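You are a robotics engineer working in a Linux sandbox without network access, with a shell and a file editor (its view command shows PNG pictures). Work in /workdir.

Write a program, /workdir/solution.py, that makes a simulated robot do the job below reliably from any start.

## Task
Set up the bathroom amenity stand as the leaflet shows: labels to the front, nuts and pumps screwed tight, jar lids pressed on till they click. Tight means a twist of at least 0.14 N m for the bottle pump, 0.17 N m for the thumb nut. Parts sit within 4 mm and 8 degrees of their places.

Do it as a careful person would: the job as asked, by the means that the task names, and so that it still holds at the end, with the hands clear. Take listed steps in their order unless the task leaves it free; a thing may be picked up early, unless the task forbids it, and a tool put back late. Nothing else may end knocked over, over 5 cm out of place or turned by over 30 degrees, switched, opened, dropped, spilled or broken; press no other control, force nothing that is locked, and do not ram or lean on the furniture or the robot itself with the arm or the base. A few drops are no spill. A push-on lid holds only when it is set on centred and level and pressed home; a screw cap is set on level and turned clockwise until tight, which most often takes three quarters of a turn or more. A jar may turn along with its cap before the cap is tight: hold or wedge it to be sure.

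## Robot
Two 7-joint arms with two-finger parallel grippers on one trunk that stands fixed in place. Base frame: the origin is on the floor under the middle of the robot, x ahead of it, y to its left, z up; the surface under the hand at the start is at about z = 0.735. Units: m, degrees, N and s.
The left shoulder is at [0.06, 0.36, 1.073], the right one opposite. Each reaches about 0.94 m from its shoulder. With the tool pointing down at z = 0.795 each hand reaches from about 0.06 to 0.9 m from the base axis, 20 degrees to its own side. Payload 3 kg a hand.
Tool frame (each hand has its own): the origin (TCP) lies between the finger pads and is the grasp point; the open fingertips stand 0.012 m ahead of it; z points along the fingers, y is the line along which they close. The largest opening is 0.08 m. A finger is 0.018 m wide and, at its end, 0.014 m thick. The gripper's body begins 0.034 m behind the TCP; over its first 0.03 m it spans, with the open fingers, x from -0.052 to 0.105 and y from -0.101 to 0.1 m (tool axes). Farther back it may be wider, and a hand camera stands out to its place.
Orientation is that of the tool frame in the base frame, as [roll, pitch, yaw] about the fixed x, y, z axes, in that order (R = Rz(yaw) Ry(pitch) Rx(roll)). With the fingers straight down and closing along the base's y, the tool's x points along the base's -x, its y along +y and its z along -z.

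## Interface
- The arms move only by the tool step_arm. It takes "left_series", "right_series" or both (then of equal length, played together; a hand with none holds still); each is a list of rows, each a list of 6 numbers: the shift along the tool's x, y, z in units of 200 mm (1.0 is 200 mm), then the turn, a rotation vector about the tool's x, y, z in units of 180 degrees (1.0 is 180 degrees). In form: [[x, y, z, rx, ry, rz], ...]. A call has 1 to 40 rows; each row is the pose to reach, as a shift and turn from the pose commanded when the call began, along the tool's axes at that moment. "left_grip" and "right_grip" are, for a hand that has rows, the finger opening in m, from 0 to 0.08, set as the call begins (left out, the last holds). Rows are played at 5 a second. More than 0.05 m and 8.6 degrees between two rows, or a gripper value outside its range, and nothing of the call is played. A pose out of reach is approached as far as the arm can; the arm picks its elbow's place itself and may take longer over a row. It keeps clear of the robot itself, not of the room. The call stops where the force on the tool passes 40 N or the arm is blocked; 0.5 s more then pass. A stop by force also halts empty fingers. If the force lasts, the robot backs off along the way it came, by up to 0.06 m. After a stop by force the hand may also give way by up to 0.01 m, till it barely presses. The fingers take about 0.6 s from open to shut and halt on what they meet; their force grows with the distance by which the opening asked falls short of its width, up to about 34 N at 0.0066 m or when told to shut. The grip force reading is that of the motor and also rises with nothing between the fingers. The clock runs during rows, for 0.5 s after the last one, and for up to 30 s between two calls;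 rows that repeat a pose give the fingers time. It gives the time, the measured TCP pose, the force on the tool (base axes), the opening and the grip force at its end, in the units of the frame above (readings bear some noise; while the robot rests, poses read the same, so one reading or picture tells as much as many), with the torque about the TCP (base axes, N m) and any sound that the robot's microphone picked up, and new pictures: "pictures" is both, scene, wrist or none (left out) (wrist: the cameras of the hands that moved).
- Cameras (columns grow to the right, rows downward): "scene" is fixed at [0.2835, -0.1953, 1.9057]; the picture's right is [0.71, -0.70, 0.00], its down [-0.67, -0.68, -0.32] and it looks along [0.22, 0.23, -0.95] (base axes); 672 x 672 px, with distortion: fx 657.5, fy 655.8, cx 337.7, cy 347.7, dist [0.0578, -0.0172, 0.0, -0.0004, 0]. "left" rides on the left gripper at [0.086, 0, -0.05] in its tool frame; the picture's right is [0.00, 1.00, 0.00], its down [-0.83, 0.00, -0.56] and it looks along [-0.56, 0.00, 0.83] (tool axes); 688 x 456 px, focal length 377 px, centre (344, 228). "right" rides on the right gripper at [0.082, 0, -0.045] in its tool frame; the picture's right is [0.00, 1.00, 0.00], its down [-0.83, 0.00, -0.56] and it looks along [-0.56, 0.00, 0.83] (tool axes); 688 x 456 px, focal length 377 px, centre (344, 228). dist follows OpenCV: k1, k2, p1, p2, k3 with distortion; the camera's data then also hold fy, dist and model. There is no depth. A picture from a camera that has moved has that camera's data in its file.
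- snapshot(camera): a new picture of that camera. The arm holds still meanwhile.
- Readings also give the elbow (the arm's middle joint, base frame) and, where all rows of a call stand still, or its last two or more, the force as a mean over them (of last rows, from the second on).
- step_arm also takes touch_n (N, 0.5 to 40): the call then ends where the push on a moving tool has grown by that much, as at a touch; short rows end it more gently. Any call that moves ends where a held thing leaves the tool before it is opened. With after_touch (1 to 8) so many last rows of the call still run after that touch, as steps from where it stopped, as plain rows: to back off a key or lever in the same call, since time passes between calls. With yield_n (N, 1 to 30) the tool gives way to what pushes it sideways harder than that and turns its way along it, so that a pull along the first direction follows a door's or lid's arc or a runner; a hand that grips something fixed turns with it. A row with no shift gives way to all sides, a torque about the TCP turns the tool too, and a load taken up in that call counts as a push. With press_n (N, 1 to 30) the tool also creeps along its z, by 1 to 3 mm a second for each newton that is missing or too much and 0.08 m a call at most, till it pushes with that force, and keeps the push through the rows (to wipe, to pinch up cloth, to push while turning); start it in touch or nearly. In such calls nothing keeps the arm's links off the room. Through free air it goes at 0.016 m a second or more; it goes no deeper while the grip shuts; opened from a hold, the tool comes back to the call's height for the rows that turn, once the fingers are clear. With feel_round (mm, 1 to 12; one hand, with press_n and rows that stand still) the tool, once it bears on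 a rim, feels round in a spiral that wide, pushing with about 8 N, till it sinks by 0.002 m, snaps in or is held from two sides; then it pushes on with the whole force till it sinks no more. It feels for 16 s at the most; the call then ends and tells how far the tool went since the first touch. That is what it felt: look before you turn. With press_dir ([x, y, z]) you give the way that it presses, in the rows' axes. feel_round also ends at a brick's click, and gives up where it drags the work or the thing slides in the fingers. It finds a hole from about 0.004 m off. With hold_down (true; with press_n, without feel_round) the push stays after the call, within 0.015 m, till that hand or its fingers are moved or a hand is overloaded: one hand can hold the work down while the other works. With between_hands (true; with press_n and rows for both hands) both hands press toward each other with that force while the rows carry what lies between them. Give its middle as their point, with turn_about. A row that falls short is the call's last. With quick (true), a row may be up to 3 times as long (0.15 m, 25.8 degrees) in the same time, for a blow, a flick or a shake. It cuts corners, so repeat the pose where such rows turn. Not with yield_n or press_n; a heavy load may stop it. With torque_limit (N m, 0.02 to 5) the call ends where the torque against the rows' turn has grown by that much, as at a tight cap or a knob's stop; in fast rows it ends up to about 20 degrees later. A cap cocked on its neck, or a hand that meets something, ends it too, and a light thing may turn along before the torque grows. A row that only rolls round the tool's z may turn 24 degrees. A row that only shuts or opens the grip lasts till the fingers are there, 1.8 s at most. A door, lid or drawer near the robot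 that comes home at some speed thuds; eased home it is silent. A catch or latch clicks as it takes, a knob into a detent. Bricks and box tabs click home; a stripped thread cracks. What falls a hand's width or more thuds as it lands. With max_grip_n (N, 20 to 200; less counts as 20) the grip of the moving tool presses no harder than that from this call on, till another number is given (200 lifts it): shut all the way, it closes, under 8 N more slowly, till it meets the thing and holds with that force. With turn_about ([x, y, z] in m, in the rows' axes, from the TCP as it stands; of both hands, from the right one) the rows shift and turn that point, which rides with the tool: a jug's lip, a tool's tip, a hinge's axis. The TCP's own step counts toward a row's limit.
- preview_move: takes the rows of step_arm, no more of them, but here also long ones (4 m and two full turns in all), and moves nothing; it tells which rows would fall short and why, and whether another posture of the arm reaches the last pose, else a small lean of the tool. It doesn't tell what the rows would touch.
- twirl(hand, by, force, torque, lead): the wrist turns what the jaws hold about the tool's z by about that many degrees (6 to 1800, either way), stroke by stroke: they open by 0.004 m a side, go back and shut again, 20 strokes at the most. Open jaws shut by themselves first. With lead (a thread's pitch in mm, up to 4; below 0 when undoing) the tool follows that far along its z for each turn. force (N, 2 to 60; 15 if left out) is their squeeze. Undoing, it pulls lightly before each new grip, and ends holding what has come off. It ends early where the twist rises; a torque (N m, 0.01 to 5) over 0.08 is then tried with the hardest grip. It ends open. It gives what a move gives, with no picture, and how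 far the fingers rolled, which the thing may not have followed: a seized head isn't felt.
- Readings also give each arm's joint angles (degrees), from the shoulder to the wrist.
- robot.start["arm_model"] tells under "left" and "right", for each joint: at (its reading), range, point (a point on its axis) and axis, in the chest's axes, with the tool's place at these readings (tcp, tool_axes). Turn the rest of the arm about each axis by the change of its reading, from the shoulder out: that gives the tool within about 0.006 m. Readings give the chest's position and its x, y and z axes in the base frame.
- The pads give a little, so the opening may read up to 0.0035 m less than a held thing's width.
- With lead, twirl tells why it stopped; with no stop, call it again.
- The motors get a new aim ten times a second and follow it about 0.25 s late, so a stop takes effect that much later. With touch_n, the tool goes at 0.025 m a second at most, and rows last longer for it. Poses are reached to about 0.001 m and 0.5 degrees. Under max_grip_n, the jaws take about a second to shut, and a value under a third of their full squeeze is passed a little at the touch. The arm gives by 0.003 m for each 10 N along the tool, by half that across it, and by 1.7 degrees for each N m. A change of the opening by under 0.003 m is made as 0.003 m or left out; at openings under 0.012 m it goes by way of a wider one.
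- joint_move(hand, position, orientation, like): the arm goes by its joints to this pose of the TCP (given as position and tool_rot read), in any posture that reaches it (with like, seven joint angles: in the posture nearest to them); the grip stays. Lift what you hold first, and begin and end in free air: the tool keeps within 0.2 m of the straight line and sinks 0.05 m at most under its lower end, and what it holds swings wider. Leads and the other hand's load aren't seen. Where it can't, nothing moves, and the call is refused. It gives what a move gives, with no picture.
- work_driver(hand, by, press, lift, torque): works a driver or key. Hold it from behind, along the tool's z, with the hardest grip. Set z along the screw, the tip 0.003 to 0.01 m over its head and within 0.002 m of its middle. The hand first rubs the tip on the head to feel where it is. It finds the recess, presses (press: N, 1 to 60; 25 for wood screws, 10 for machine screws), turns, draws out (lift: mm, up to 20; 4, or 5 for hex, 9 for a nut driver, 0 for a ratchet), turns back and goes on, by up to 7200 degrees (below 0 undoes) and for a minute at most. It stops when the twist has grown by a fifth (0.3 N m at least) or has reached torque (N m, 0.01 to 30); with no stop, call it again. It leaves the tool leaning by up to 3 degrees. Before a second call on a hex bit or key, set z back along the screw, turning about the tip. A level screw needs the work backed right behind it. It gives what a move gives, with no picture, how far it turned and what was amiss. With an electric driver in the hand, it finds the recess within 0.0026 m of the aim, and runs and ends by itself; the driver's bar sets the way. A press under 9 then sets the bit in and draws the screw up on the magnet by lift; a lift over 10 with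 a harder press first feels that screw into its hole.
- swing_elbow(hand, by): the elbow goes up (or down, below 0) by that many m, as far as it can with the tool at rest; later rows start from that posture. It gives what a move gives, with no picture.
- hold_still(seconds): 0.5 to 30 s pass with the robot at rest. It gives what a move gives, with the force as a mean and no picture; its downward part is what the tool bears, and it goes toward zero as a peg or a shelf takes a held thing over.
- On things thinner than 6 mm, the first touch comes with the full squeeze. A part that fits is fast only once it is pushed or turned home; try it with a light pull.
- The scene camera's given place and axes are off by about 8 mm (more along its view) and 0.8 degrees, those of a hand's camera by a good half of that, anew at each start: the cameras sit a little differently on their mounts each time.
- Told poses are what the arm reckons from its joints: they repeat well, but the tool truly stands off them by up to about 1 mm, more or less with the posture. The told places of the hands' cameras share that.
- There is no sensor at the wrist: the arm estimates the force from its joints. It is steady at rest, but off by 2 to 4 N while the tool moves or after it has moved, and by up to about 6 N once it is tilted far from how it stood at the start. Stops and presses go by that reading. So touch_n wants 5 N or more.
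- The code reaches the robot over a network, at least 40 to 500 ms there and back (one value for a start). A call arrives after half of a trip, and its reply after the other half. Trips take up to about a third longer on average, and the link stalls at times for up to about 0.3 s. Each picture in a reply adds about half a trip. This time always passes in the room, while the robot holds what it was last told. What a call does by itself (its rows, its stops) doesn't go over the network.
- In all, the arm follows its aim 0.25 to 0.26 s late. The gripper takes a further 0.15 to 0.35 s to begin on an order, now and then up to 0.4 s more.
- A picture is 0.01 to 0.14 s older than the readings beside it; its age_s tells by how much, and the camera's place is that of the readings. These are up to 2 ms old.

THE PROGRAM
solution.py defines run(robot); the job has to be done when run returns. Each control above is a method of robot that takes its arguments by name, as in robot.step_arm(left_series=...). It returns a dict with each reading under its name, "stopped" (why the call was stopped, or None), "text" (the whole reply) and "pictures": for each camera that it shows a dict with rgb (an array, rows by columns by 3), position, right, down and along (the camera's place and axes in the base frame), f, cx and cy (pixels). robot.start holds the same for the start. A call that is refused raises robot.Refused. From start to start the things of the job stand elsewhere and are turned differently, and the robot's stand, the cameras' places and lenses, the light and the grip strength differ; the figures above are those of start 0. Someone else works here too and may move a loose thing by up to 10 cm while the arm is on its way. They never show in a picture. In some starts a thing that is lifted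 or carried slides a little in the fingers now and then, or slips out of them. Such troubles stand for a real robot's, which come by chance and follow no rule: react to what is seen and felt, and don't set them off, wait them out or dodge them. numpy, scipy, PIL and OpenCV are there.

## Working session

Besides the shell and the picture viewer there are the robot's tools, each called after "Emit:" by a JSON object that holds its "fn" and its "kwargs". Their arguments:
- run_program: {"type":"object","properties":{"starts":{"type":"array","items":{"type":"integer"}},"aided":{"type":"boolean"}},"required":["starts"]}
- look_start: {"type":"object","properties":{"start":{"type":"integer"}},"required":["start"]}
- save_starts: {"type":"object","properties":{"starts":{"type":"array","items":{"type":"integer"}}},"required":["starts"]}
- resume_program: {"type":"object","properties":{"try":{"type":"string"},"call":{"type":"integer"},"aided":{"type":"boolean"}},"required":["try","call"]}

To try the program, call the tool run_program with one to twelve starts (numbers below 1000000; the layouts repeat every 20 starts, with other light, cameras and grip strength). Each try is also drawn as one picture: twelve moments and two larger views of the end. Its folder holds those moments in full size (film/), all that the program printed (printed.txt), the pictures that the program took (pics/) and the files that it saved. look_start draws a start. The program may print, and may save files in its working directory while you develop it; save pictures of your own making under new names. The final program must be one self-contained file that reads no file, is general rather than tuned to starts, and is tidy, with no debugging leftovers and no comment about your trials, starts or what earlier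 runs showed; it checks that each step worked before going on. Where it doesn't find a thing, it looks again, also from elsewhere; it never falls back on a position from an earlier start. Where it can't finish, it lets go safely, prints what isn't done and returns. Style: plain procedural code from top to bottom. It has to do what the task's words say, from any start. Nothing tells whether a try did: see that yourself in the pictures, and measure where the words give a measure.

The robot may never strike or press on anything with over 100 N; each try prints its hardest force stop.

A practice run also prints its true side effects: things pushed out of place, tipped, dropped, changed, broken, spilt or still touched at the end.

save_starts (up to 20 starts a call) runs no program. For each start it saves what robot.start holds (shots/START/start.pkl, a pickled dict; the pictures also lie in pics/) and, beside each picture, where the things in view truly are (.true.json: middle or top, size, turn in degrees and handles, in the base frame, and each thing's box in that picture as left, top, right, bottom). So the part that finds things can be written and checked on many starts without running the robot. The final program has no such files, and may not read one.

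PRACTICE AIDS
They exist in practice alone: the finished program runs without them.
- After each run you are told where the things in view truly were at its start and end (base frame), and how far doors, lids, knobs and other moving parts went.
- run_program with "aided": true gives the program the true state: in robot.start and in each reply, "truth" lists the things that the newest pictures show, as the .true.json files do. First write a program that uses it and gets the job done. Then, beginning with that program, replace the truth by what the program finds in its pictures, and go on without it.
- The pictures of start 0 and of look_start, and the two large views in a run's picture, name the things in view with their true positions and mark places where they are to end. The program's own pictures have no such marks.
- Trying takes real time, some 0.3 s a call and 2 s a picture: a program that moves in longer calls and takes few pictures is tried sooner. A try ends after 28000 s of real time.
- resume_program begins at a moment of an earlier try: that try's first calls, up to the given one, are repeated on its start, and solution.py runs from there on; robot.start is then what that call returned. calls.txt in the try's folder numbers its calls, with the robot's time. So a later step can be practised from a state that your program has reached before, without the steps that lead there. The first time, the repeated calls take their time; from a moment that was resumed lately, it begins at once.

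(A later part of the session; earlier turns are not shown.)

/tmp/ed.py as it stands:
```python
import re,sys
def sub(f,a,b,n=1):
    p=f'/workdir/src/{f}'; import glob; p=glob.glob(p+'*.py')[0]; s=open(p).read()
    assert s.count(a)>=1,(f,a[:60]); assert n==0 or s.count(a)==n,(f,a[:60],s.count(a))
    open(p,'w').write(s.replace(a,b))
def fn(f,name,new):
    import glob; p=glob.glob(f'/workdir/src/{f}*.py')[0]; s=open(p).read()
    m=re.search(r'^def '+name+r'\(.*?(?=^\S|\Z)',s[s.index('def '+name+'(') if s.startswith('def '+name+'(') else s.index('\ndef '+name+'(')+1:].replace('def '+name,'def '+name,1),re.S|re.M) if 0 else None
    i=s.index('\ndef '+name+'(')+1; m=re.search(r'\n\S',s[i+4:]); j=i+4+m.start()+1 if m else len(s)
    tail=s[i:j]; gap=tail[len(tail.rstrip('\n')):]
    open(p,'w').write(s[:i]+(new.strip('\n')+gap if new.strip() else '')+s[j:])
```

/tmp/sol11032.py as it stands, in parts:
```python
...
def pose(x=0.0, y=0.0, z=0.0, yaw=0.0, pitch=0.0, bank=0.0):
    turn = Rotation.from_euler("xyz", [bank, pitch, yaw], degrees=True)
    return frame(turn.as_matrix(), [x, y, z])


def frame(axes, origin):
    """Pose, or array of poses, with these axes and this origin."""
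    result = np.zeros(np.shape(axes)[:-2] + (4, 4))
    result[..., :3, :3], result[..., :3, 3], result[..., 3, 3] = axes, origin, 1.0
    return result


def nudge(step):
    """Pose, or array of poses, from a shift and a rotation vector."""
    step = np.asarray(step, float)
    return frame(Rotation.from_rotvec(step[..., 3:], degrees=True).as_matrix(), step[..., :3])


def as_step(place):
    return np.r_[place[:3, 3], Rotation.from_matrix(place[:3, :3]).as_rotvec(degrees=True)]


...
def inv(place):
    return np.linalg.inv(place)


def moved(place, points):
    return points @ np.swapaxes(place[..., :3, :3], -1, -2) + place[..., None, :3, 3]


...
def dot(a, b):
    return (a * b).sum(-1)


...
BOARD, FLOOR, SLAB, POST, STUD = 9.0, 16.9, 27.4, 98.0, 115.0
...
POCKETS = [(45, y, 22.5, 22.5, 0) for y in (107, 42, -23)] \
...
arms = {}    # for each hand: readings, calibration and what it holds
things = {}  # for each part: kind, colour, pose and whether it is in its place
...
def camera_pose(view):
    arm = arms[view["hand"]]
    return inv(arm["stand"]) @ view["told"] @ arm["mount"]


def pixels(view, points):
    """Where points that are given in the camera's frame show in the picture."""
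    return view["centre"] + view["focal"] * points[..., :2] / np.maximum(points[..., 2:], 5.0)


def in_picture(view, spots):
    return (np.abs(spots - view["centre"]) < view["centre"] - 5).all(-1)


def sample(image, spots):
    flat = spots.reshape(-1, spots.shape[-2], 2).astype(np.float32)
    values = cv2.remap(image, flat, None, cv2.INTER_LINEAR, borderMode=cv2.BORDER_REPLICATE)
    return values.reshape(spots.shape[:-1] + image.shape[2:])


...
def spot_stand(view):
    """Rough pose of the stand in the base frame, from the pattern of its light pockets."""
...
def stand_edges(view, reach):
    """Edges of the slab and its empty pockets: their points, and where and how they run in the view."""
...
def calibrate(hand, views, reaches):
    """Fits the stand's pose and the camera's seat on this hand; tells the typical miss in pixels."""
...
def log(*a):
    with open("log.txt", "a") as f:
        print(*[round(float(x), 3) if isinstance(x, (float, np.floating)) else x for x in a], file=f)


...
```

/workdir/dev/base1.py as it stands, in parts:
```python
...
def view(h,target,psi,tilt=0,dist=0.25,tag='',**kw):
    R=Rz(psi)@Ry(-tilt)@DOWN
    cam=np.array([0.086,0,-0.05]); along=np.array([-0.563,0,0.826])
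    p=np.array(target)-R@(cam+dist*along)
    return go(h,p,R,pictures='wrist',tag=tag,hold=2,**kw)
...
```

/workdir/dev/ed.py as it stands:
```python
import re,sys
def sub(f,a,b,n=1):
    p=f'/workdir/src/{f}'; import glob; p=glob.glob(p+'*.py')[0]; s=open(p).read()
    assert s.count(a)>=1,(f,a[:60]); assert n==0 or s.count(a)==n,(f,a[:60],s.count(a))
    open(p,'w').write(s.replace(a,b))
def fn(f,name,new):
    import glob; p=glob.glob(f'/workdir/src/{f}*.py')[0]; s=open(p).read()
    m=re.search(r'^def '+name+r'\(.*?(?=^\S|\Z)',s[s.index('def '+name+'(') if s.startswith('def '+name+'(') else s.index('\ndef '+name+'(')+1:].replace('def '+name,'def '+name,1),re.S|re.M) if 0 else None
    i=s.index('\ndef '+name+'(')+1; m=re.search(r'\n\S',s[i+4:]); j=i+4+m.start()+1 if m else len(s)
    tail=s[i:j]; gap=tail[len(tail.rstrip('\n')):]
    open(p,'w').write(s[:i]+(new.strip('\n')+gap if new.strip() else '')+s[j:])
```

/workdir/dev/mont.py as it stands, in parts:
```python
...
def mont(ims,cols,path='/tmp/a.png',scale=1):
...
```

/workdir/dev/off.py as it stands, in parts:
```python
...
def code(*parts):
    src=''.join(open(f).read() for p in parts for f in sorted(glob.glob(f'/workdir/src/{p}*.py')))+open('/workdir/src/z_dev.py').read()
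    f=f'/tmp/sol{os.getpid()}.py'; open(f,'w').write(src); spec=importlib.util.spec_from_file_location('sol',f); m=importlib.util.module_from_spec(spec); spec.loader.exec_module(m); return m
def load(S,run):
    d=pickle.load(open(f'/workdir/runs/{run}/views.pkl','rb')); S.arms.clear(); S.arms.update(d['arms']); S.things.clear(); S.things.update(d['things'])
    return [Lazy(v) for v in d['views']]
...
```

View /tmp/a.png

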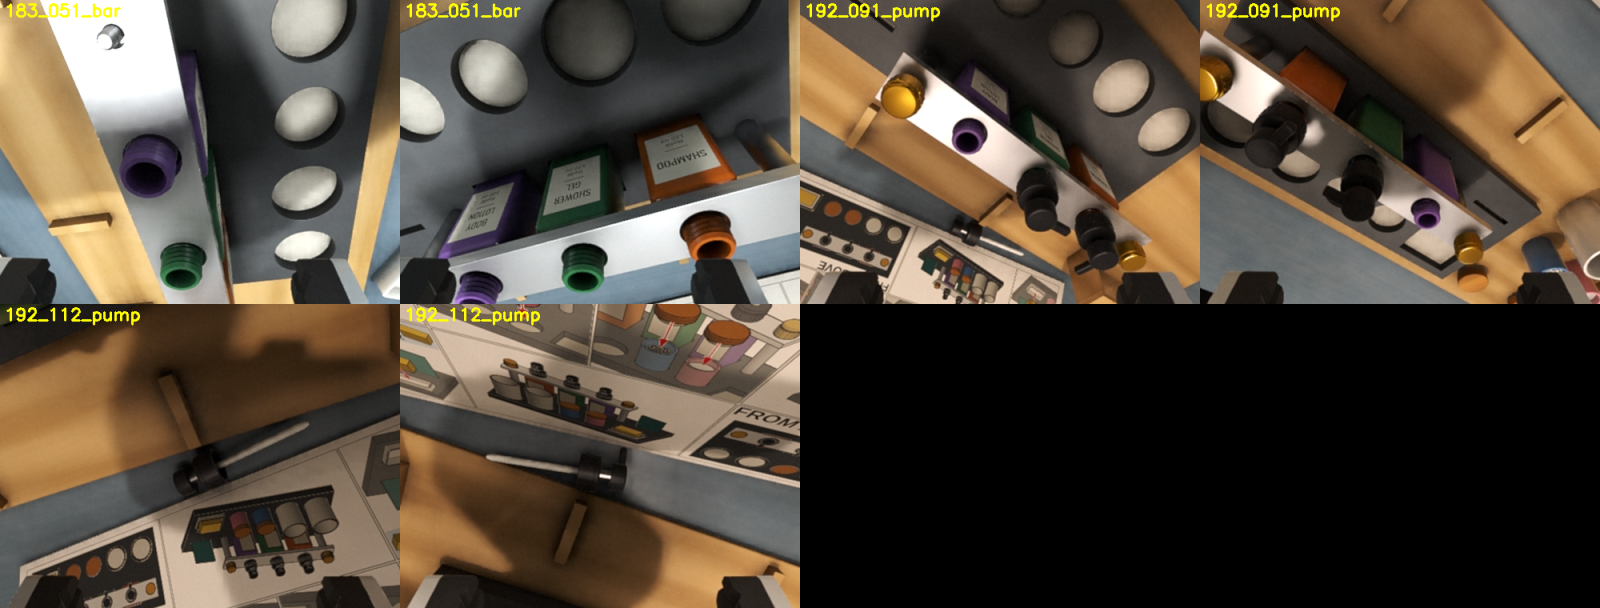

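```bash
cd /workdir/dev; cat mont.py; cat > t_204.py <<'E'
from off import *
ims=[cv2.imread(f)[...,::-1] for f in sorted(glob.glob('/workdir/runs/017_start204/pics/0[0-2][0-9]_left.png'))][1:]
M=np.vstack([np.hstack(ims[:3]),np.hstack(ims[3:])]); cv2.imwrite('/tmp/a.png',M[...,::-1])
print(open('/workdir/runs/017_start204/pics/007_left.json').read())
E
OMP_NUM_THREADS=1 python3 t_204.py; cat ../src/a_shapes.py | head -150
```

```text
import cv2,numpy as np
def mont(ims,cols,path='/tmp/a.png',scale=1):
    h=max(i.shape[0] for i in ims); w=max(i.shape[1] for i in ims)
    rows=(len(ims)+cols-1)//cols
    M=np.zeros((rows*h,cols*w,3),np.uint8)
    for k,i in enumerate(ims):
        if i.ndim==2: i=np.dstack([i]*3)
        M[k//cols*h:k//cols*h+i.shape[0],k%cols*w:k%cols*w+i.shape[1]]=i
    if scale!=1: M=cv2.resize(M,None,fx=scale,fy=scale,interpolation=cv2.INTER_AREA if scale<1 else cv2.INTER_CUBIC)
    cv2.imwrite(path,M[...,::-1])
{"position": [0.4175, 0.0846, 0.9751], "right": [-0.0003, 1.0, 0.0002], "down": [0.827, 0.0001, 0.5621], "along": [0.5621, 0.0003, -0.827], "f": 376.7, "cx": 344.0, "cy": 228.0, "age_s": 0.083}
"""Sets up the bathroom amenity stand.

Lengths are in mm and angles in degrees. A pose is a 4 x 4 matrix in the stand's frame: the origin
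lies on the table under the middle of the stand, x points to its back, y to its left and z up.
"""
import itertools

import cv2
import numpy as np
from scipy.optimize import least_squares
from scipy.spatial import ConvexHull
from scipy.spatial.transform import Rotation

# ---------------------------------------------------------------- poses

UP = np.array([0.0, 0.0, 1.0])
DOWN = np.diag([-1.0, 1.0, -1.0, 1.0])


def pose(x=0.0, y=0.0, z=0.0, yaw=0.0, pitch=0.0, bank=0.0):
    turn = Rotation.from_euler("xyz", [bank, pitch, yaw], degrees=True)
    return frame(turn.as_matrix(), [x, y, z])


def frame(axes, origin):
    """Pose, or array of poses, with these axes and this origin."""
    result = np.zeros(np.shape(axes)[:-2] + (4, 4))
    result[..., :3, :3], result[..., :3, 3], result[..., 3, 3] = axes, origin, 1.0
    return result


def nudge(step):
    """Pose, or array of poses, from a shift and a rotation vector."""
    step = np.asarray(step, float)
    return frame(Rotation.from_rotvec(step[..., 3:], degrees=True).as_matrix(), step[..., :3])


def as_step(place):
    return np.r_[place[:3, 3], Rotation.from_matrix(place[:3, :3]).as_rotvec(degrees=True)]


def shifted(place, shift):
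    return frame(place[..., :3, :3], place[..., :3, 3] + shift)


def inv(place):
    return np.linalg.inv(place)


def moved(place, points):
    return points @ np.swapaxes(place[..., :3, :3], -1, -2) + place[..., None, :3, 3]


def norm(vectors):
    return np.linalg.norm(vectors, axis=-1)


def unit(vectors):
    return vectors / (norm(vectors)[..., None] + 1e-9)


def dot(a, b):
    return (a * b).sum(-1)


def angle(a, b):
    return np.degrees(np.arccos(np.clip(dot(unit(a), unit(b)), -1, 1)))


# ---------------------------------------------------------------- shapes


def ring(z, a, b=None, corner=None, count=40):
    """Level outline at height z: a circle, or a rectangle with round corners."""
    b, corner = b or a, a if corner is None else corner
    t = (np.arange(count) + 0.5) * 2 * np.pi / count
    x = np.sign(np.cos(t)) * (a - corner) + corner * np.cos(t)
    y = np.sign(np.sin(t)) * (b - corner) + corner * np.sin(t)
    return np.c_[x, y, np.full(count, z)]


def stack(*rings):
    """Corner points of a convex solid."""
    return np.vstack([ring(*sizes) for sizes in rings])


def block(x0, x1, y0, y1, z0, z1, corner=0.0, place=np.eye(4)):
    """Box with round upright edges: its pose, half sizes and corner radius."""
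    middle = pose((x0 + x1) / 2, (y0 + y1) / 2, (z0 + z1) / 2)
    return place @ middle, np.abs([x1 - x0, y1 - y0, z1 - z0]) / 2, corner


def rod(radius, z0, z1, x=0.0, y=0.0):
    return block(x - radius, x + radius, y - radius, y + radius, z0, z1, radius)


def bundle(blocks):
    """The blocks as arrays: inverse poses, half sizes and corner radii."""
    places, halves, corners = zip(*blocks)
    return inv(np.array(places)), np.array(halves), np.array(corners, float)


def distances(blocks, points):
    """Signed distance from each block of a bundle to each point."""
    inverse, half, corner = blocks
    local = np.abs(moved(inverse, points)) - half[:, None]
    x, y = local[..., 0] + corner[:, None], local[..., 1] + corner[:, None]
    side = np.hypot(np.maximum(x, 0), np.maximum(y, 0)) + np.minimum(np.maximum(x, y), 0)
    side, z = side - corner[:, None], local[..., 2]
    return np.hypot(np.maximum(side, 0), np.maximum(z, 0)) + np.minimum(np.maximum(side, z), 0)


def patch(xs, ys, zs):
    """All points that have one each of these coordinates."""
    return np.stack(np.meshgrid(xs, ys, zs), -1).reshape(-1, 3).astype(float)


def shell(blocks, spacing):
    """Points that cover the surface of these blocks."""
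    points = []
    for place, half, corner in blocks:
        grid = patch(*(np.linspace(-h, h, int(np.ceil(2 * h / spacing)) + 1) for h in half))
        grid = grid[(np.abs(grid) > half - 1e-6).any(1)]
        core = np.clip(grid[:, :2], corner - half[:2], half[:2] - corner)
        out = grid[:, :2] - core
        grid[:, :2] = core + unit(out) * np.minimum(norm(out), corner)[:, None]
        points.append(moved(place, grid))
    return np.vstack(points)


def grips(width, heights, yaws, leans, cost=0.0, backs=(0,), spots=((0, 0),)):
    """Ways to hold a thing: the tool's pose in the thing's frame, the width there and a cost."""
    return [(pose(*spot, z, yaw, lean) @ DOWN @ pose(z=-back), width, cost + 0.15 * rank + back / 20)
            for rank, (spot, z) in enumerate((spot, z) for spot in spots for z in heights)
            for yaw in yaws for lean in leans for back in backs]


ROUND, SQUARE = range(0, 360, 15), range(0, 360, 90)
SLIGHT = (0, 6, -6, 12, -12, 19, -19, 26, -26, 34, -34)
SLANT = SLIGHT + (45, -45, 56, -56, 68, -68)
STEEP = SLANT + (79, -79, 90, -90, 101, -101, 112, -112)
BESIDE_NOZZLE = [yaw for yaw in ROUND if abs(yaw % 180 - 90) > 40]
BELOW = [180 + lean for lean in SLANT]
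LABEL = np.array([[-22, -17.1, 23], [-22, 17.1, 23], [-22, 17.1, 62.7], [-22, -17.1, 62.7]])
CARD = np.array([[0, -27.5, 0], [0, 27.5, 0], [0, 27.5, 74], [0, -27.5, 74]])
AHEAD = np.array([1.0, 0.0, 0.0])
ON_ITS_SIDE = [pose(pitch=90) @ pose(yaw=yaw) for yaw in SQUARE]
ON_ITS_HEAD = [pose(pitch=180)]

# solids: convex pieces of the outline; lines: sharp edges, with the way they face; blocks: the room
```

View /tmp/a.png

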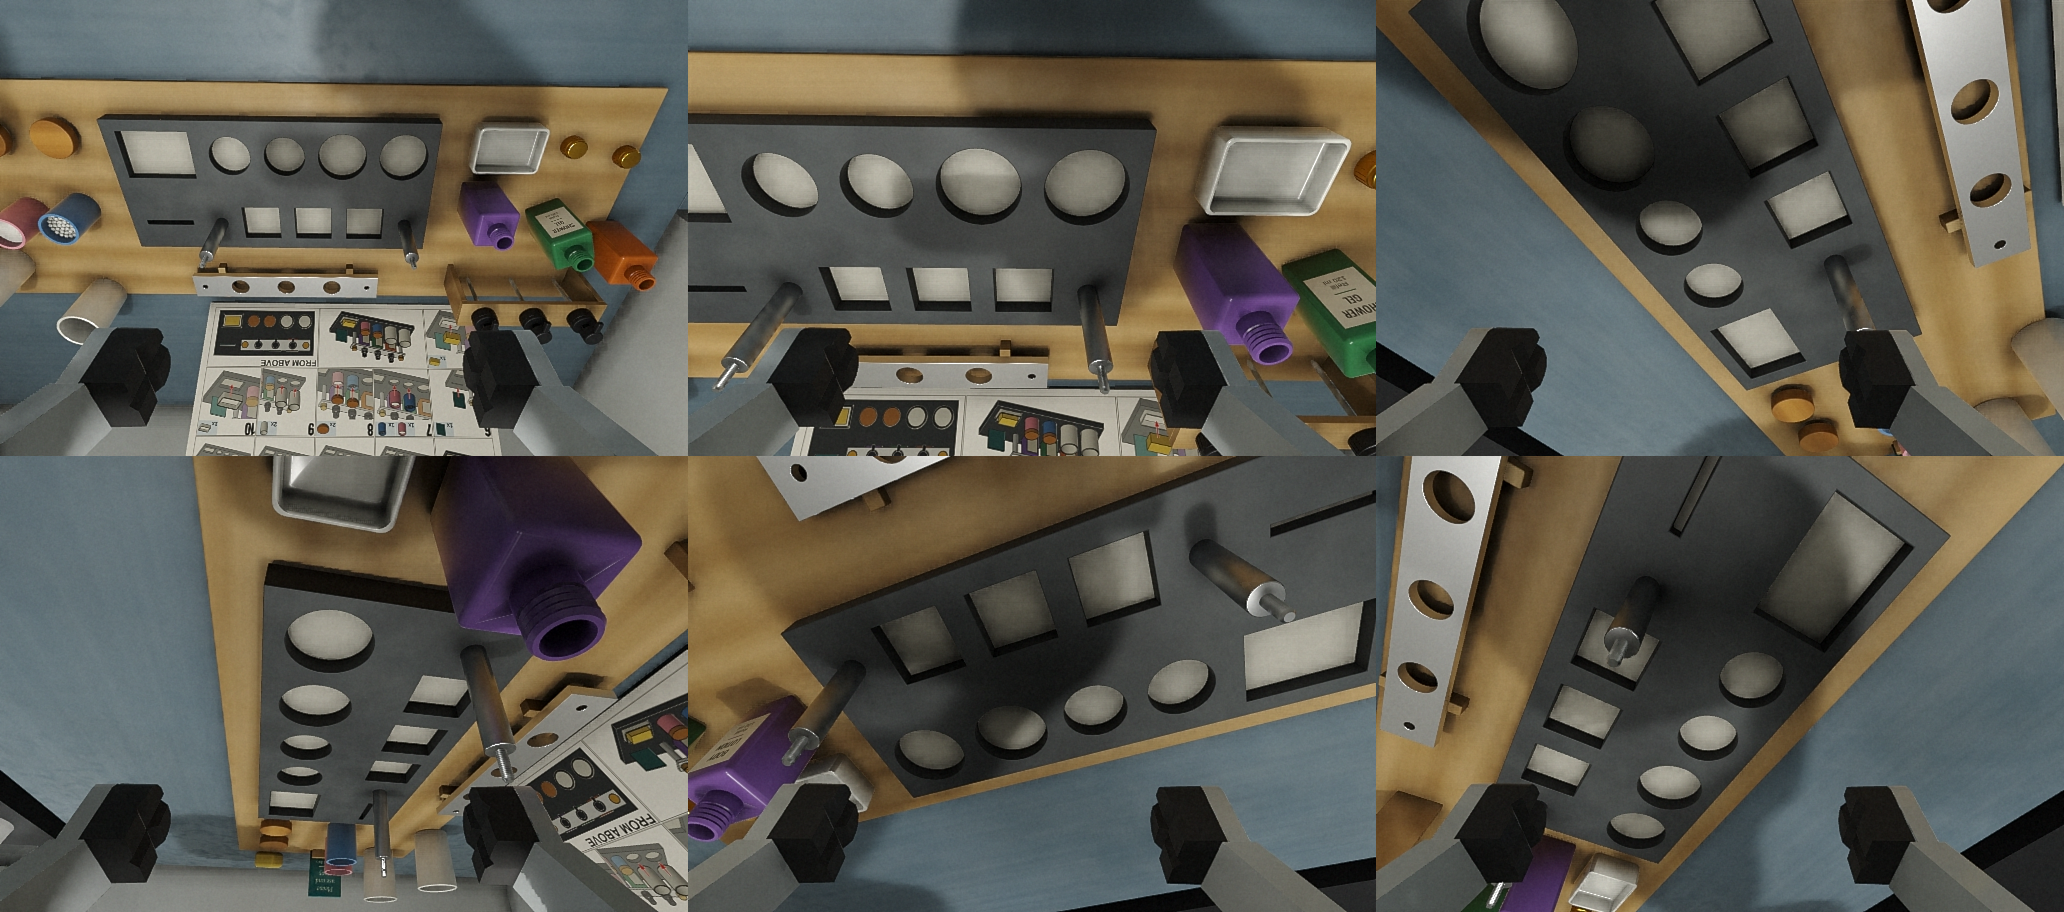

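```bash
cd /workdir/dev; cat > cal_off.py <<'E'
from off import *
import re
def view_from(S,f,hand):
    j=json.load(open(f.replace('.png','.json')))
    from scipy.spatial.transform import Rotation
    axes=Rotation.from_matrix(np.c_[j['right'],j['down'],j['along']]).as_matrix()
    told=S.frame(axes,1000*np.array(j['position']))
    lens=np.array([86,0,-50.]) if hand=='left' else np.array([82,0,-45.])
    M=S.frame(np.c_[[0,1,0],[-0.826,0,-0.563],[-0.563,0,0.826]],lens)
    raw=cv2.imread(f)[...,::-1]
    return dict(hand=hand,told=told,tool=told@np.linalg.inv(M),width=80,focal=j['f'],centre=np.array([j['cx'],j['cy']])-0.5,load=(None,None),rgb=cv2.GaussianBlur(raw.astype(np.float32),(0,0),0.7),raw=raw,id=0)
def setup(S,hand):
    S.arms.clear(); S.things.clear()
    for h in('left','right'): S.arms[h]=dict(stand=np.eye(4),mount=np.eye(4),holds=None,grip=None,gain=np.ones(3,np.float32))
E
cat > t_204.py <<'E'
from cal_off import *
S=code(*'abcdefgh'); S.log=lambda *a:print(*[np.round(x,2) if isinstance(x,(np.ndarray,float)) else x for x in a])
fs=sorted(glob.glob('/workdir/runs/017_start204/pics/0[0-2][0-9]_left.png'))[1:]
V=[view_from(S,f,'left') for f in fs]; setup(S,'left')
st=S.spot_stand(V[0]); S.arms['left']['stand']=st
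for r in (20,16,12,8,5,3,2,2): S.calibrate('left',V[1:],(r,))
ims=[]
for v in V[1:]:
    p,s,n=S.stand_edges(v,3); im=np.ascontiguousarray(v['raw']).copy()
    q=S.pixels(v,S.moved(S.inv(S.camera_pose(v)),p)); m=S.dot(q-s,n); print(len(p),np.median(np.abs(m)).round(2),np.mean(m).round(2))
    for a,b,mm in zip(q,n,m): cv2.line(im,tuple(a.round().astype(int)),tuple((a-b*mm*10).round().astype(int)),(255,0,0),1); cv2.circle(im,tuple(a.round().astype(int)),1,(0,255,0))
    ims.append(im)
mont(ims,3)
E
OMP_NUM_THREADS=1 python3 t_204.py; grep -h calibrated /workdir/runs/01[0-6]*/*.txt /workdir/runs/00[5-9]*/*.txt 2>/dev/null | awk '{print $NF}' | sort -n | awk '{a[NR]=$1} END{print NR, a[1], a[int(NR/2)], a[int(NR*.9)], a[NR-2],a[NR-1],a[NR]}'
```

```text
stand contrast 0.55588907 [568. -26. 735.   0.   0.   0.]
calibrated left [568.98 -27.65 735.     0.1   -0.01  -1.87] [ 1.9  -8.47 -5.5  -1.31 -0.74  1.42] 7.19
calibrated left [568.27 -30.42 734.99   0.09  -0.17  -1.91] [  1.39 -10.68  -7.53  -1.59  -0.81   1.2 ] 4.68
calibrated left [567.55 -31.96 734.99   0.23  -0.27  -1.44] [ -1.25 -12.16  -8.66  -1.56  -0.53   0.74] 2.84
calibrated left [566.36 -34.03 734.97   0.31  -0.24  -1.33] [-4.99 -9.58 -9.88 -0.78 -0.15  0.72] 1.05
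calibrated left [565.46 -35.39 734.96   0.34  -0.33  -1.43] [ -8.07  -7.92 -11.21  -0.33   0.21   0.89] 0.55
calibrated left [565.53 -35.91 734.96   0.37  -0.33  -1.13] [ -9.96  -7.32 -11.75  -0.12   0.49   0.69] 0.38
calibrated left [565.77 -36.25 734.96   0.45  -0.34  -0.85] [-11.24  -7.33 -11.99  -0.09   0.68   0.49] 0.35
calibrated left [566.21 -36.68 734.96   0.48  -0.41  -0.4 ] [-12.96  -7.79 -12.26  -0.1    0.94   0.13] 0.42
241 0.14 0.02
57 2.49 0.61
179 1.96 0.58
58 2.16 0.15
53 1.38 -0.16
138 0.13 0.194 1418 1681 1697 1707
```

View /tmp/a.png

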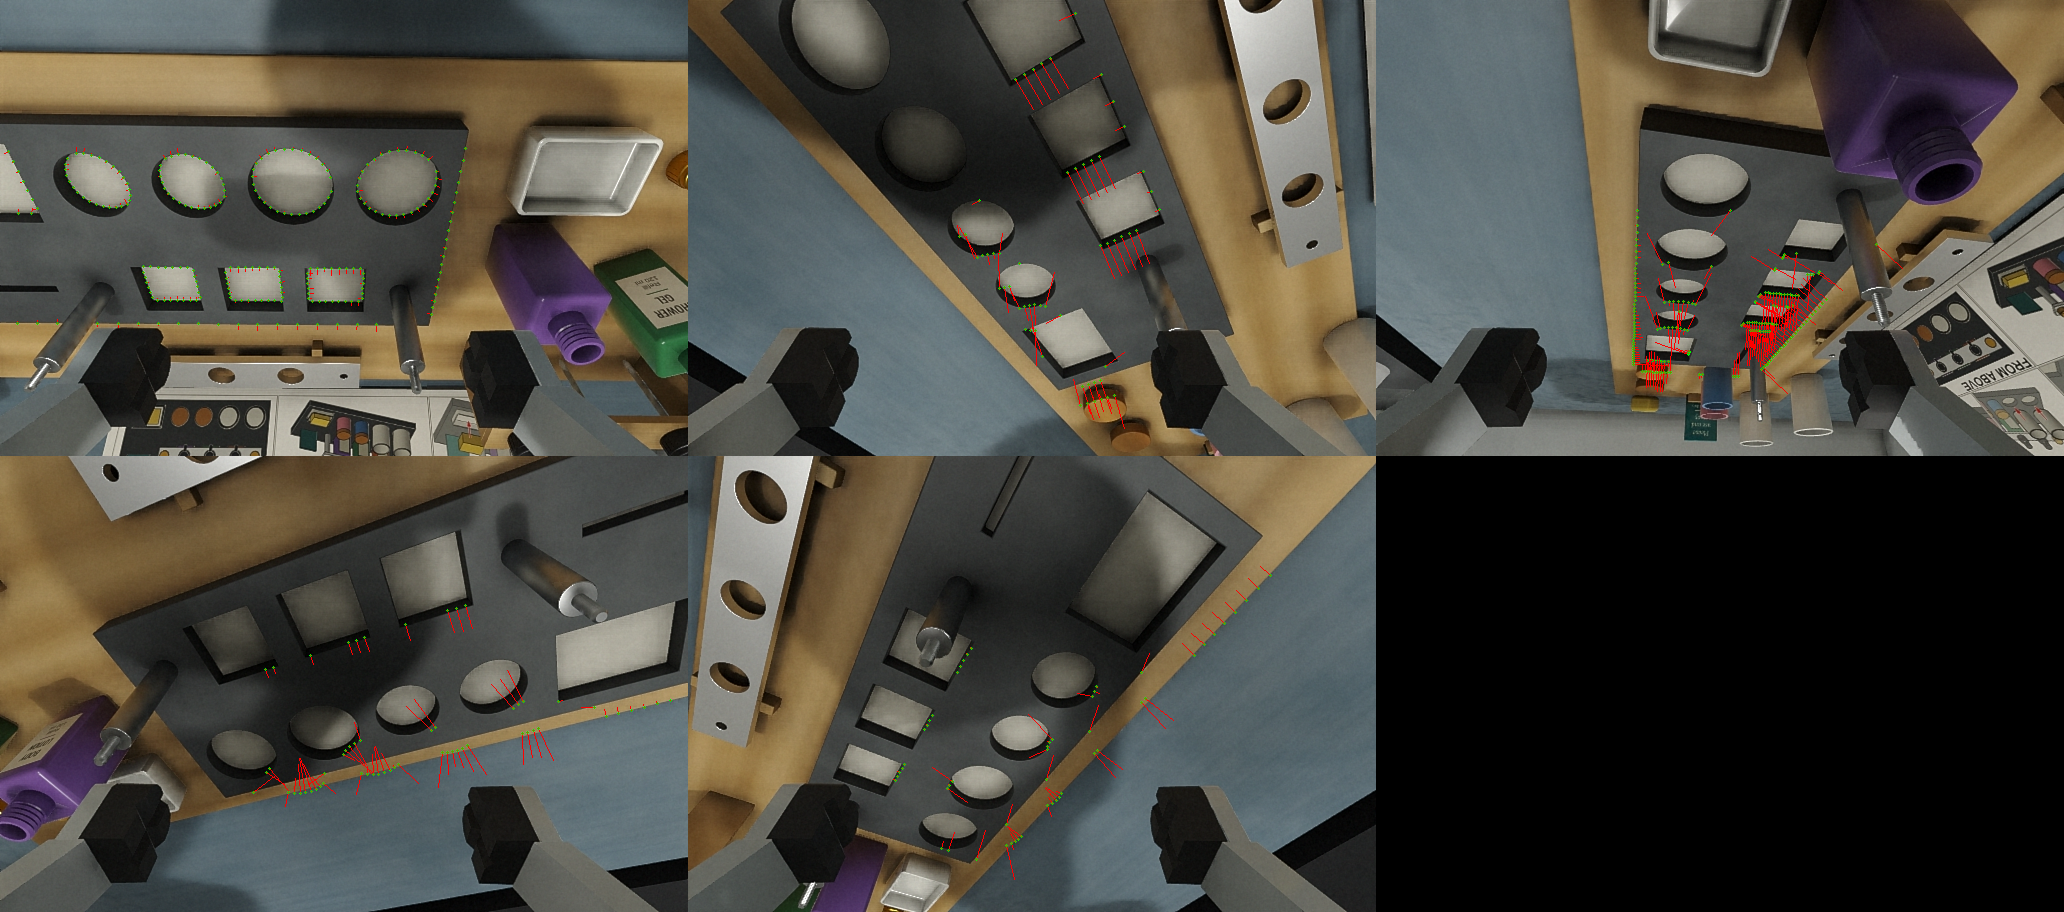

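```bash
cd /workdir/dev; cp -r ../src ../src_017b; python3 - <<'E'
import sys; sys.path.insert(0,'/workdir/dev')
from ed import *
fn('c','spot_stand','''def spot_stand(view, places):
    """Of these poses in the base frame, the one at which the pattern of light pockets shows best, or None."""
    grey = np.log(cv2.GaussianBlur(view["rgb"].mean(2), (0, 0), 1.5) + 10)
    probes = np.array([[(x + i * (a + 5), y + j * (b + 5), SLAB)
                        for i, j in ((0, 0), (1, 0), (-1, 0), (0, 1), (0, -1))]
                       for x, y, a, b, _ in POCKETS]).reshape(-1, 3)
    best = (0.2, None)
    for batch in places:
        spots = pixels(view, moved(inv(view["told"]) @ batch, probes))
        light, shown = (part.reshape(len(batch), -1, 5) for part in (sample(grey, spots), in_picture(view, spots)))
        contrast = (np.clip(light[..., :1] - light[..., 1:], -0.6, 0.6) * shown[..., :1] * shown[..., 1:]).mean((1, 2))
        if contrast.max() > best[0]:
            best = (contrast.max(), batch[contrast.argmax()])
    log("stand contrast", best[0], None if best[1] is None else as_step(best[1]))  # DEV
    return best[1]
''')
E
cat > t_204b.py <<'E'
from cal_off import *
S=code(*'abcdefgh'); S.log=lambda *a:print(*[np.round(x,2) if isinstance(x,(np.ndarray,float)) else x for x in a])
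fs=sorted(glob.glob('/workdir/runs/017_start204/pics/0[0-2][0-9]_left.png'))[1:]
V=[view_from(S,f,'left') for f in fs]; setup(S,'left')
o=np.mgrid[400:850:4.0, -350:350:4.0, 735:736].reshape(3, -1).T
st=S.spot_stand(V[0],(S.frame(np.tile(S.pose(yaw=y)[:3,:3],(len(o),1,1)),o) for y in range(-20,21,2))); S.arms['left']['stand']=st
o=np.mgrid[-36:37:2.0, -36:37:2.0, 0:1].reshape(3, -1).T
P=[S.spot_stand(v,(st@S.frame(np.tile(S.pose(yaw=y)[:3,:3],(len(o),1,1)),o) for y in range(-6,7,1))) for v in V[1:]]
S.arms['left']['stand']=S.nudge(np.mean([S.as_step(p) for p in P],0))
for r in (20,16,12,8,5,3,2,2): S.calibrate('left',V[1:],(r,))
E
OMP_NUM_THREADS=1 python3 t_204b.py; grep -h "calibrated" /workdir/runs/01[0-6]*/*.txt | head -50 | cut -c1-150
```

```text
stand contrast 0.55588907 [568. -26. 735.   0.   0.   0.]
stand contrast 0.51958406 [570. -24. 735.   0.   0.   0.]
stand contrast 0.51438653 [586.  -4. 735.   0.   0.   3.]
stand contrast 0.6 [570.   8. 735.   0.   0.  -1.]
stand contrast 0.54063755 [604. -18. 735.   0.   0.  -4.]
stand contrast 0.5535837 [596. -34. 735.   0.   0.  -1.]
calibrated left [586.87 -19.06 735.    -0.03   0.01  -0.05] [ 6.39  9.16 -0.56  0.19  0.43 -0.48] 0.76
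calibrated left [586.8  -19.48 735.     0.05   0.     0.05] [ 5.9  10.23  0.1   0.38  0.61 -0.6 ] 0.21
calibrated left [586.79 -19.48 735.01   0.05   0.     0.06] [ 5.85 10.35  0.07  0.41  0.62 -0.62] 0.2
calibrated left [586.79 -19.48 735.01   0.06   0.01   0.07] [ 5.84 10.43  0.05  0.42  0.63 -0.63] 0.2
calibrated left [586.79 -19.48 735.03   0.07   0.     0.06] [ 5.86 10.44  0.03  0.42  0.62 -0.63] 0.2
calibrated left [586.78 -19.48 735.07   0.07  -0.     0.06] [ 5.86 10.51 -0.01  0.43  0.62 -0.63] 0.19
calibrated left [586.78 -19.47 735.12   0.06  -0.     0.06] [ 5.84 10.56 -0.05  0.43  0.62 -0.62] 0.18
calibrated left [586.78 -19.47 735.17   0.06  -0.     0.06] [ 5.83 10.59 -0.09  0.43  0.63 -0.62] 0.18
calibrated left [587.39 -19.99 735.    -0.13  -0.26  -0.04] [ 3.21 -4.68  2.39 -0.1   0.04  0.8 ] 0.153
calibrated left [587.39 -19.99 736.    -0.13  -0.26  -0.04] [ 3.2  -4.12  1.56 -0.11  0.05  0.8 ] 0.15
calibrated right [587.16 -20.13 735.    -0.07  -0.15  -0.06] [-3.81  4.55 -2.79  0.01 -0.16  0.47] 0.153
calibrated left [586.59 -69.79 735.     0.07  -0.09  -0.01] [-0.46  0.65 -5.64 -0.05  0.04 -0.03] 0.157
calibrated right [586.41 -70.44 735.01   0.03  -0.08  -0.02] [ 1.23  2.46  0.82 -0.64 -0.08  0.14] 0.152
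calibrated left [585.48 -70.54 735.    -0.01  -0.05  -0.  ] [-1.57 -0.28  8.63  0.03  0.19  0.13] 0.232
calibrated right [584.85 -69.8  735.    -0.03  -0.     0.01] [ 3.88 -1.1   3.98  0.33 -0.19  0.22] 0.154
calibrated left [ 685.97 -170.85  735.23   -0.06    0.07   -0.  ] [5.4  0.1  1.31 0.32 0.14 0.33] 0.194
calibrated right [ 685.19 -171.23  735.     -0.06    0.14   -0.13] [  0.53   2.99 -10.11  -0.09  -0.15   0.06] 0.175
calibrated left [585.21 -70.53 735.08  -0.     0.03   0.05] [-1.46 -0.05  8.25  0.05  0.16  0.04] 0.192
calibrated right [584.52 -69.76 735.    -0.02   0.07   0.18] [ 3.39 -1.23  4.13  0.32 -0.11  0.06] 0.141
calibrated left [ 685.14 -170.54  735.06   -0.06    0.01    0.02] [-4.79 -0.99  4.83  0.19 -0.42 -0.34] 0.222
calibrated right [ 685.6  -169.17  735.     -0.1    -0.05    0.13] [-1.76  0.16  6.19  0.34 -0.37  0.2 ] 0.173
calibrated left [586.35 -71.15 735.09  -0.09  -0.09  -0.1 ] [ 0.02  1.17  3.38 -0.1  -0.02  0.38] 0.193
calibrated right [585.9  -70.82 735.    -0.06  -0.16   0.1 ] [-0.43 -0.99 -7.97 -0.14 -0.03  0.07] 0.172
calibrated right [585.9  -70.81 735.89  -0.06  -0.16   0.1 ] [-0.41 -0.49 -8.71 -0.14 -0.03  0.07] 0.168
calibrated left [586.2  -20.37 735.    -0.     0.    -0.05] [-1.14  1.54 -1.13  0.52  0.24  0.48] 0.206
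calibrated right [585.79 -20.05 735.     0.16   0.01  -0.06] [ 3.14  1.    8.73  0.27 -0.22  0.06] 0.183
calibrated left [ 585.54 -119.61  735.09   -0.      0.11    0.19] [ 6.39 -4.97  1.4   0.35 -0.15 -0.48] 0.179
calibrated right [ 585.27 -119.63  735.      0.01    0.     -0.03] [ 5.98  2.91 -1.55  0.55  0.06 -0.1 ] 0.165
calibrated left [635.61  29.95 735.     0.04   0.01  -0.15] [-1.01  1.38  2.04  0.27 -0.14  0.33] 0.217
calibrated right [635.36  30.27 735.     0.13  -0.02   0.08] [-2.16  0.32  0.61 -0.03  0.01  0.07] 0.153
calibrated left [685.94 -68.59 735.     0.16   0.1    0.31] [-0.22 -0.29  8.11  0.14  0.46 -0.53] 0.237
calibrated right [686.62 -68.97 735.     0.07   0.07   0.01] [ 4.75  5.15  4.75 -0.14  0.39  0.35] 0.169
calibrated left [587.08 -19.39 735.    -0.01  -0.13  -0.02] [-1.62 -6.49  4.56  0.06  0.11  0.09] 0.179
calibrated right [587.16 -19.22 735.     0.12  -0.15  -0.11] [ 0.34 -1.13  5.07  0.96 -0.14 -0.14] 0.238
calibrated left [ 686.38 -171.48  735.18    0.01   -0.03    0.06] [ 0.76  3.1   1.78  0.58 -0.02  0.37] 0.171
calibrated left [ 686.24 -171.44  736.12    0.     -0.06   -0.03] [ 0.85  3.47  0.97  0.55 -0.05  0.44] 0.161
calibrated right [ 686.15 -171.46  735.     -0.03    0.01   -0.12] [-1.31 -0.68  1.93  0.18 -0.37  0.2 ] 0.186
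calibrated left [585.33 -69.48 735.06   0.06   0.09   0.05] [ 0.47 -0.55  6.16  0.72  0.46  0.14] 0.245
calibrated right [585.04 -69.09 735.     0.07   0.09  -0.06] [ 0.07  5.71 -1.07  0.55 -0.14 -0.37] 0.223
calibrated left [687.38 -20.07 735.    -0.08  -0.18   0.05] [-0.05  3.55 -7.4  -0.42  0.12  0.05] 0.138
calibrated left [687.38 -20.07 736.32  -0.08  -0.18   0.05] [-0.05  4.3  -8.49 -0.42  0.12  0.05] 0.138
calibrated right [686.32 -18.98 735.02  -0.01  -0.04   0.1 ] [-4.85  3.36 10.76  0.03 -0.27 -0.12] 0.21
calibrated left [686.34 -69.63 735.05   0.06  -0.02   0.09] [ 7.04  2.59  8.72 -0.03  0.02 -0.84] 0.198
calibrated right [688.06 -69.24 735.01   0.07  -0.17   0.02] [-3.95 -0.71  2.28  0.03  0.35  0.26] 0.208
calibrated left [ 636.22 -119.01  734.98    0.06    0.13    0.09] [-0.22  0.35 -4.62  0.22  0.24  0.24] 0.148
calibrated right [ 636.3  -119.37  735.      0.07    0.12    0.03] [-1.75 -1.41  4.78  0.12 -0.61  0.04] 0.155
calibrated left [635.52  79.84 735.05  -0.02  -0.03   0.12] [-0.41 -0.15 -7.85 -0.03  0.17 -0.42] 0.18
calibrated right [634.63  80.28 735.    -0.03   0.05   0.05] [ 5.06 -0.07 -2.19 -0.05  0.18 -0.41] 0.19
calibrated left [ 636.01 -119.76  734.99    0.1     0.07    0.14] [ -3.11  -4.81 -10.69  -0.06   0.     0.01] 0.209
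calibrated right [ 635.5  -120.46  735.      0.06    0.04    0.02] [-2.88  0.32 -7.56 -0.09  0.22  0.11] 0.198
calibrated left [586.42 -18.93 735.     0.12  -0.05  -0.14] [ 2.73 -6.21 -3.75 -0.45  0.39  0.09] 0.21
calibrated right [586.79 -18.84 735.     0.12  -0.1   -0.15] [-1.29  2.07 -3.43  0.24  0.43  0.12] 0.18
calibrated left [686.1   29.9  735.02  -0.02   0.08  -0.04] [-1.17  1.64  5.19 -0.45  0.06  0.59] 0.192
calibrated right [685.8   29.32 735.05   0.05   0.03  -0.11] [ 3.76  3.53 -6.    0.38 -0.13 -0.36] 0.167
calibrated left [ 686.17 -119.44  735.12   -0.09    0.07    0.26] [-6.8  -0.12  4.22 -0.28 -0.76 -0.18] 0.209
calibrated right [ 685.65 -120.99  735.05   -0.18    0.08   -0.01] [ 4.49 -3.57  1.92  0.33  0.11  0.14] 0.205
calibrated left [686.54 -20.89 735.1   -0.    -0.11  -0.2 ] [ 2.4  -0.07 -5.07  0.22 -0.13  0.16] 0.159
calibrated right [685.56 -20.91 735.    -0.06  -0.05  -0.01] [-2.63  1.45  4.57 -0.32  0.36 -0.12] 0.171
```

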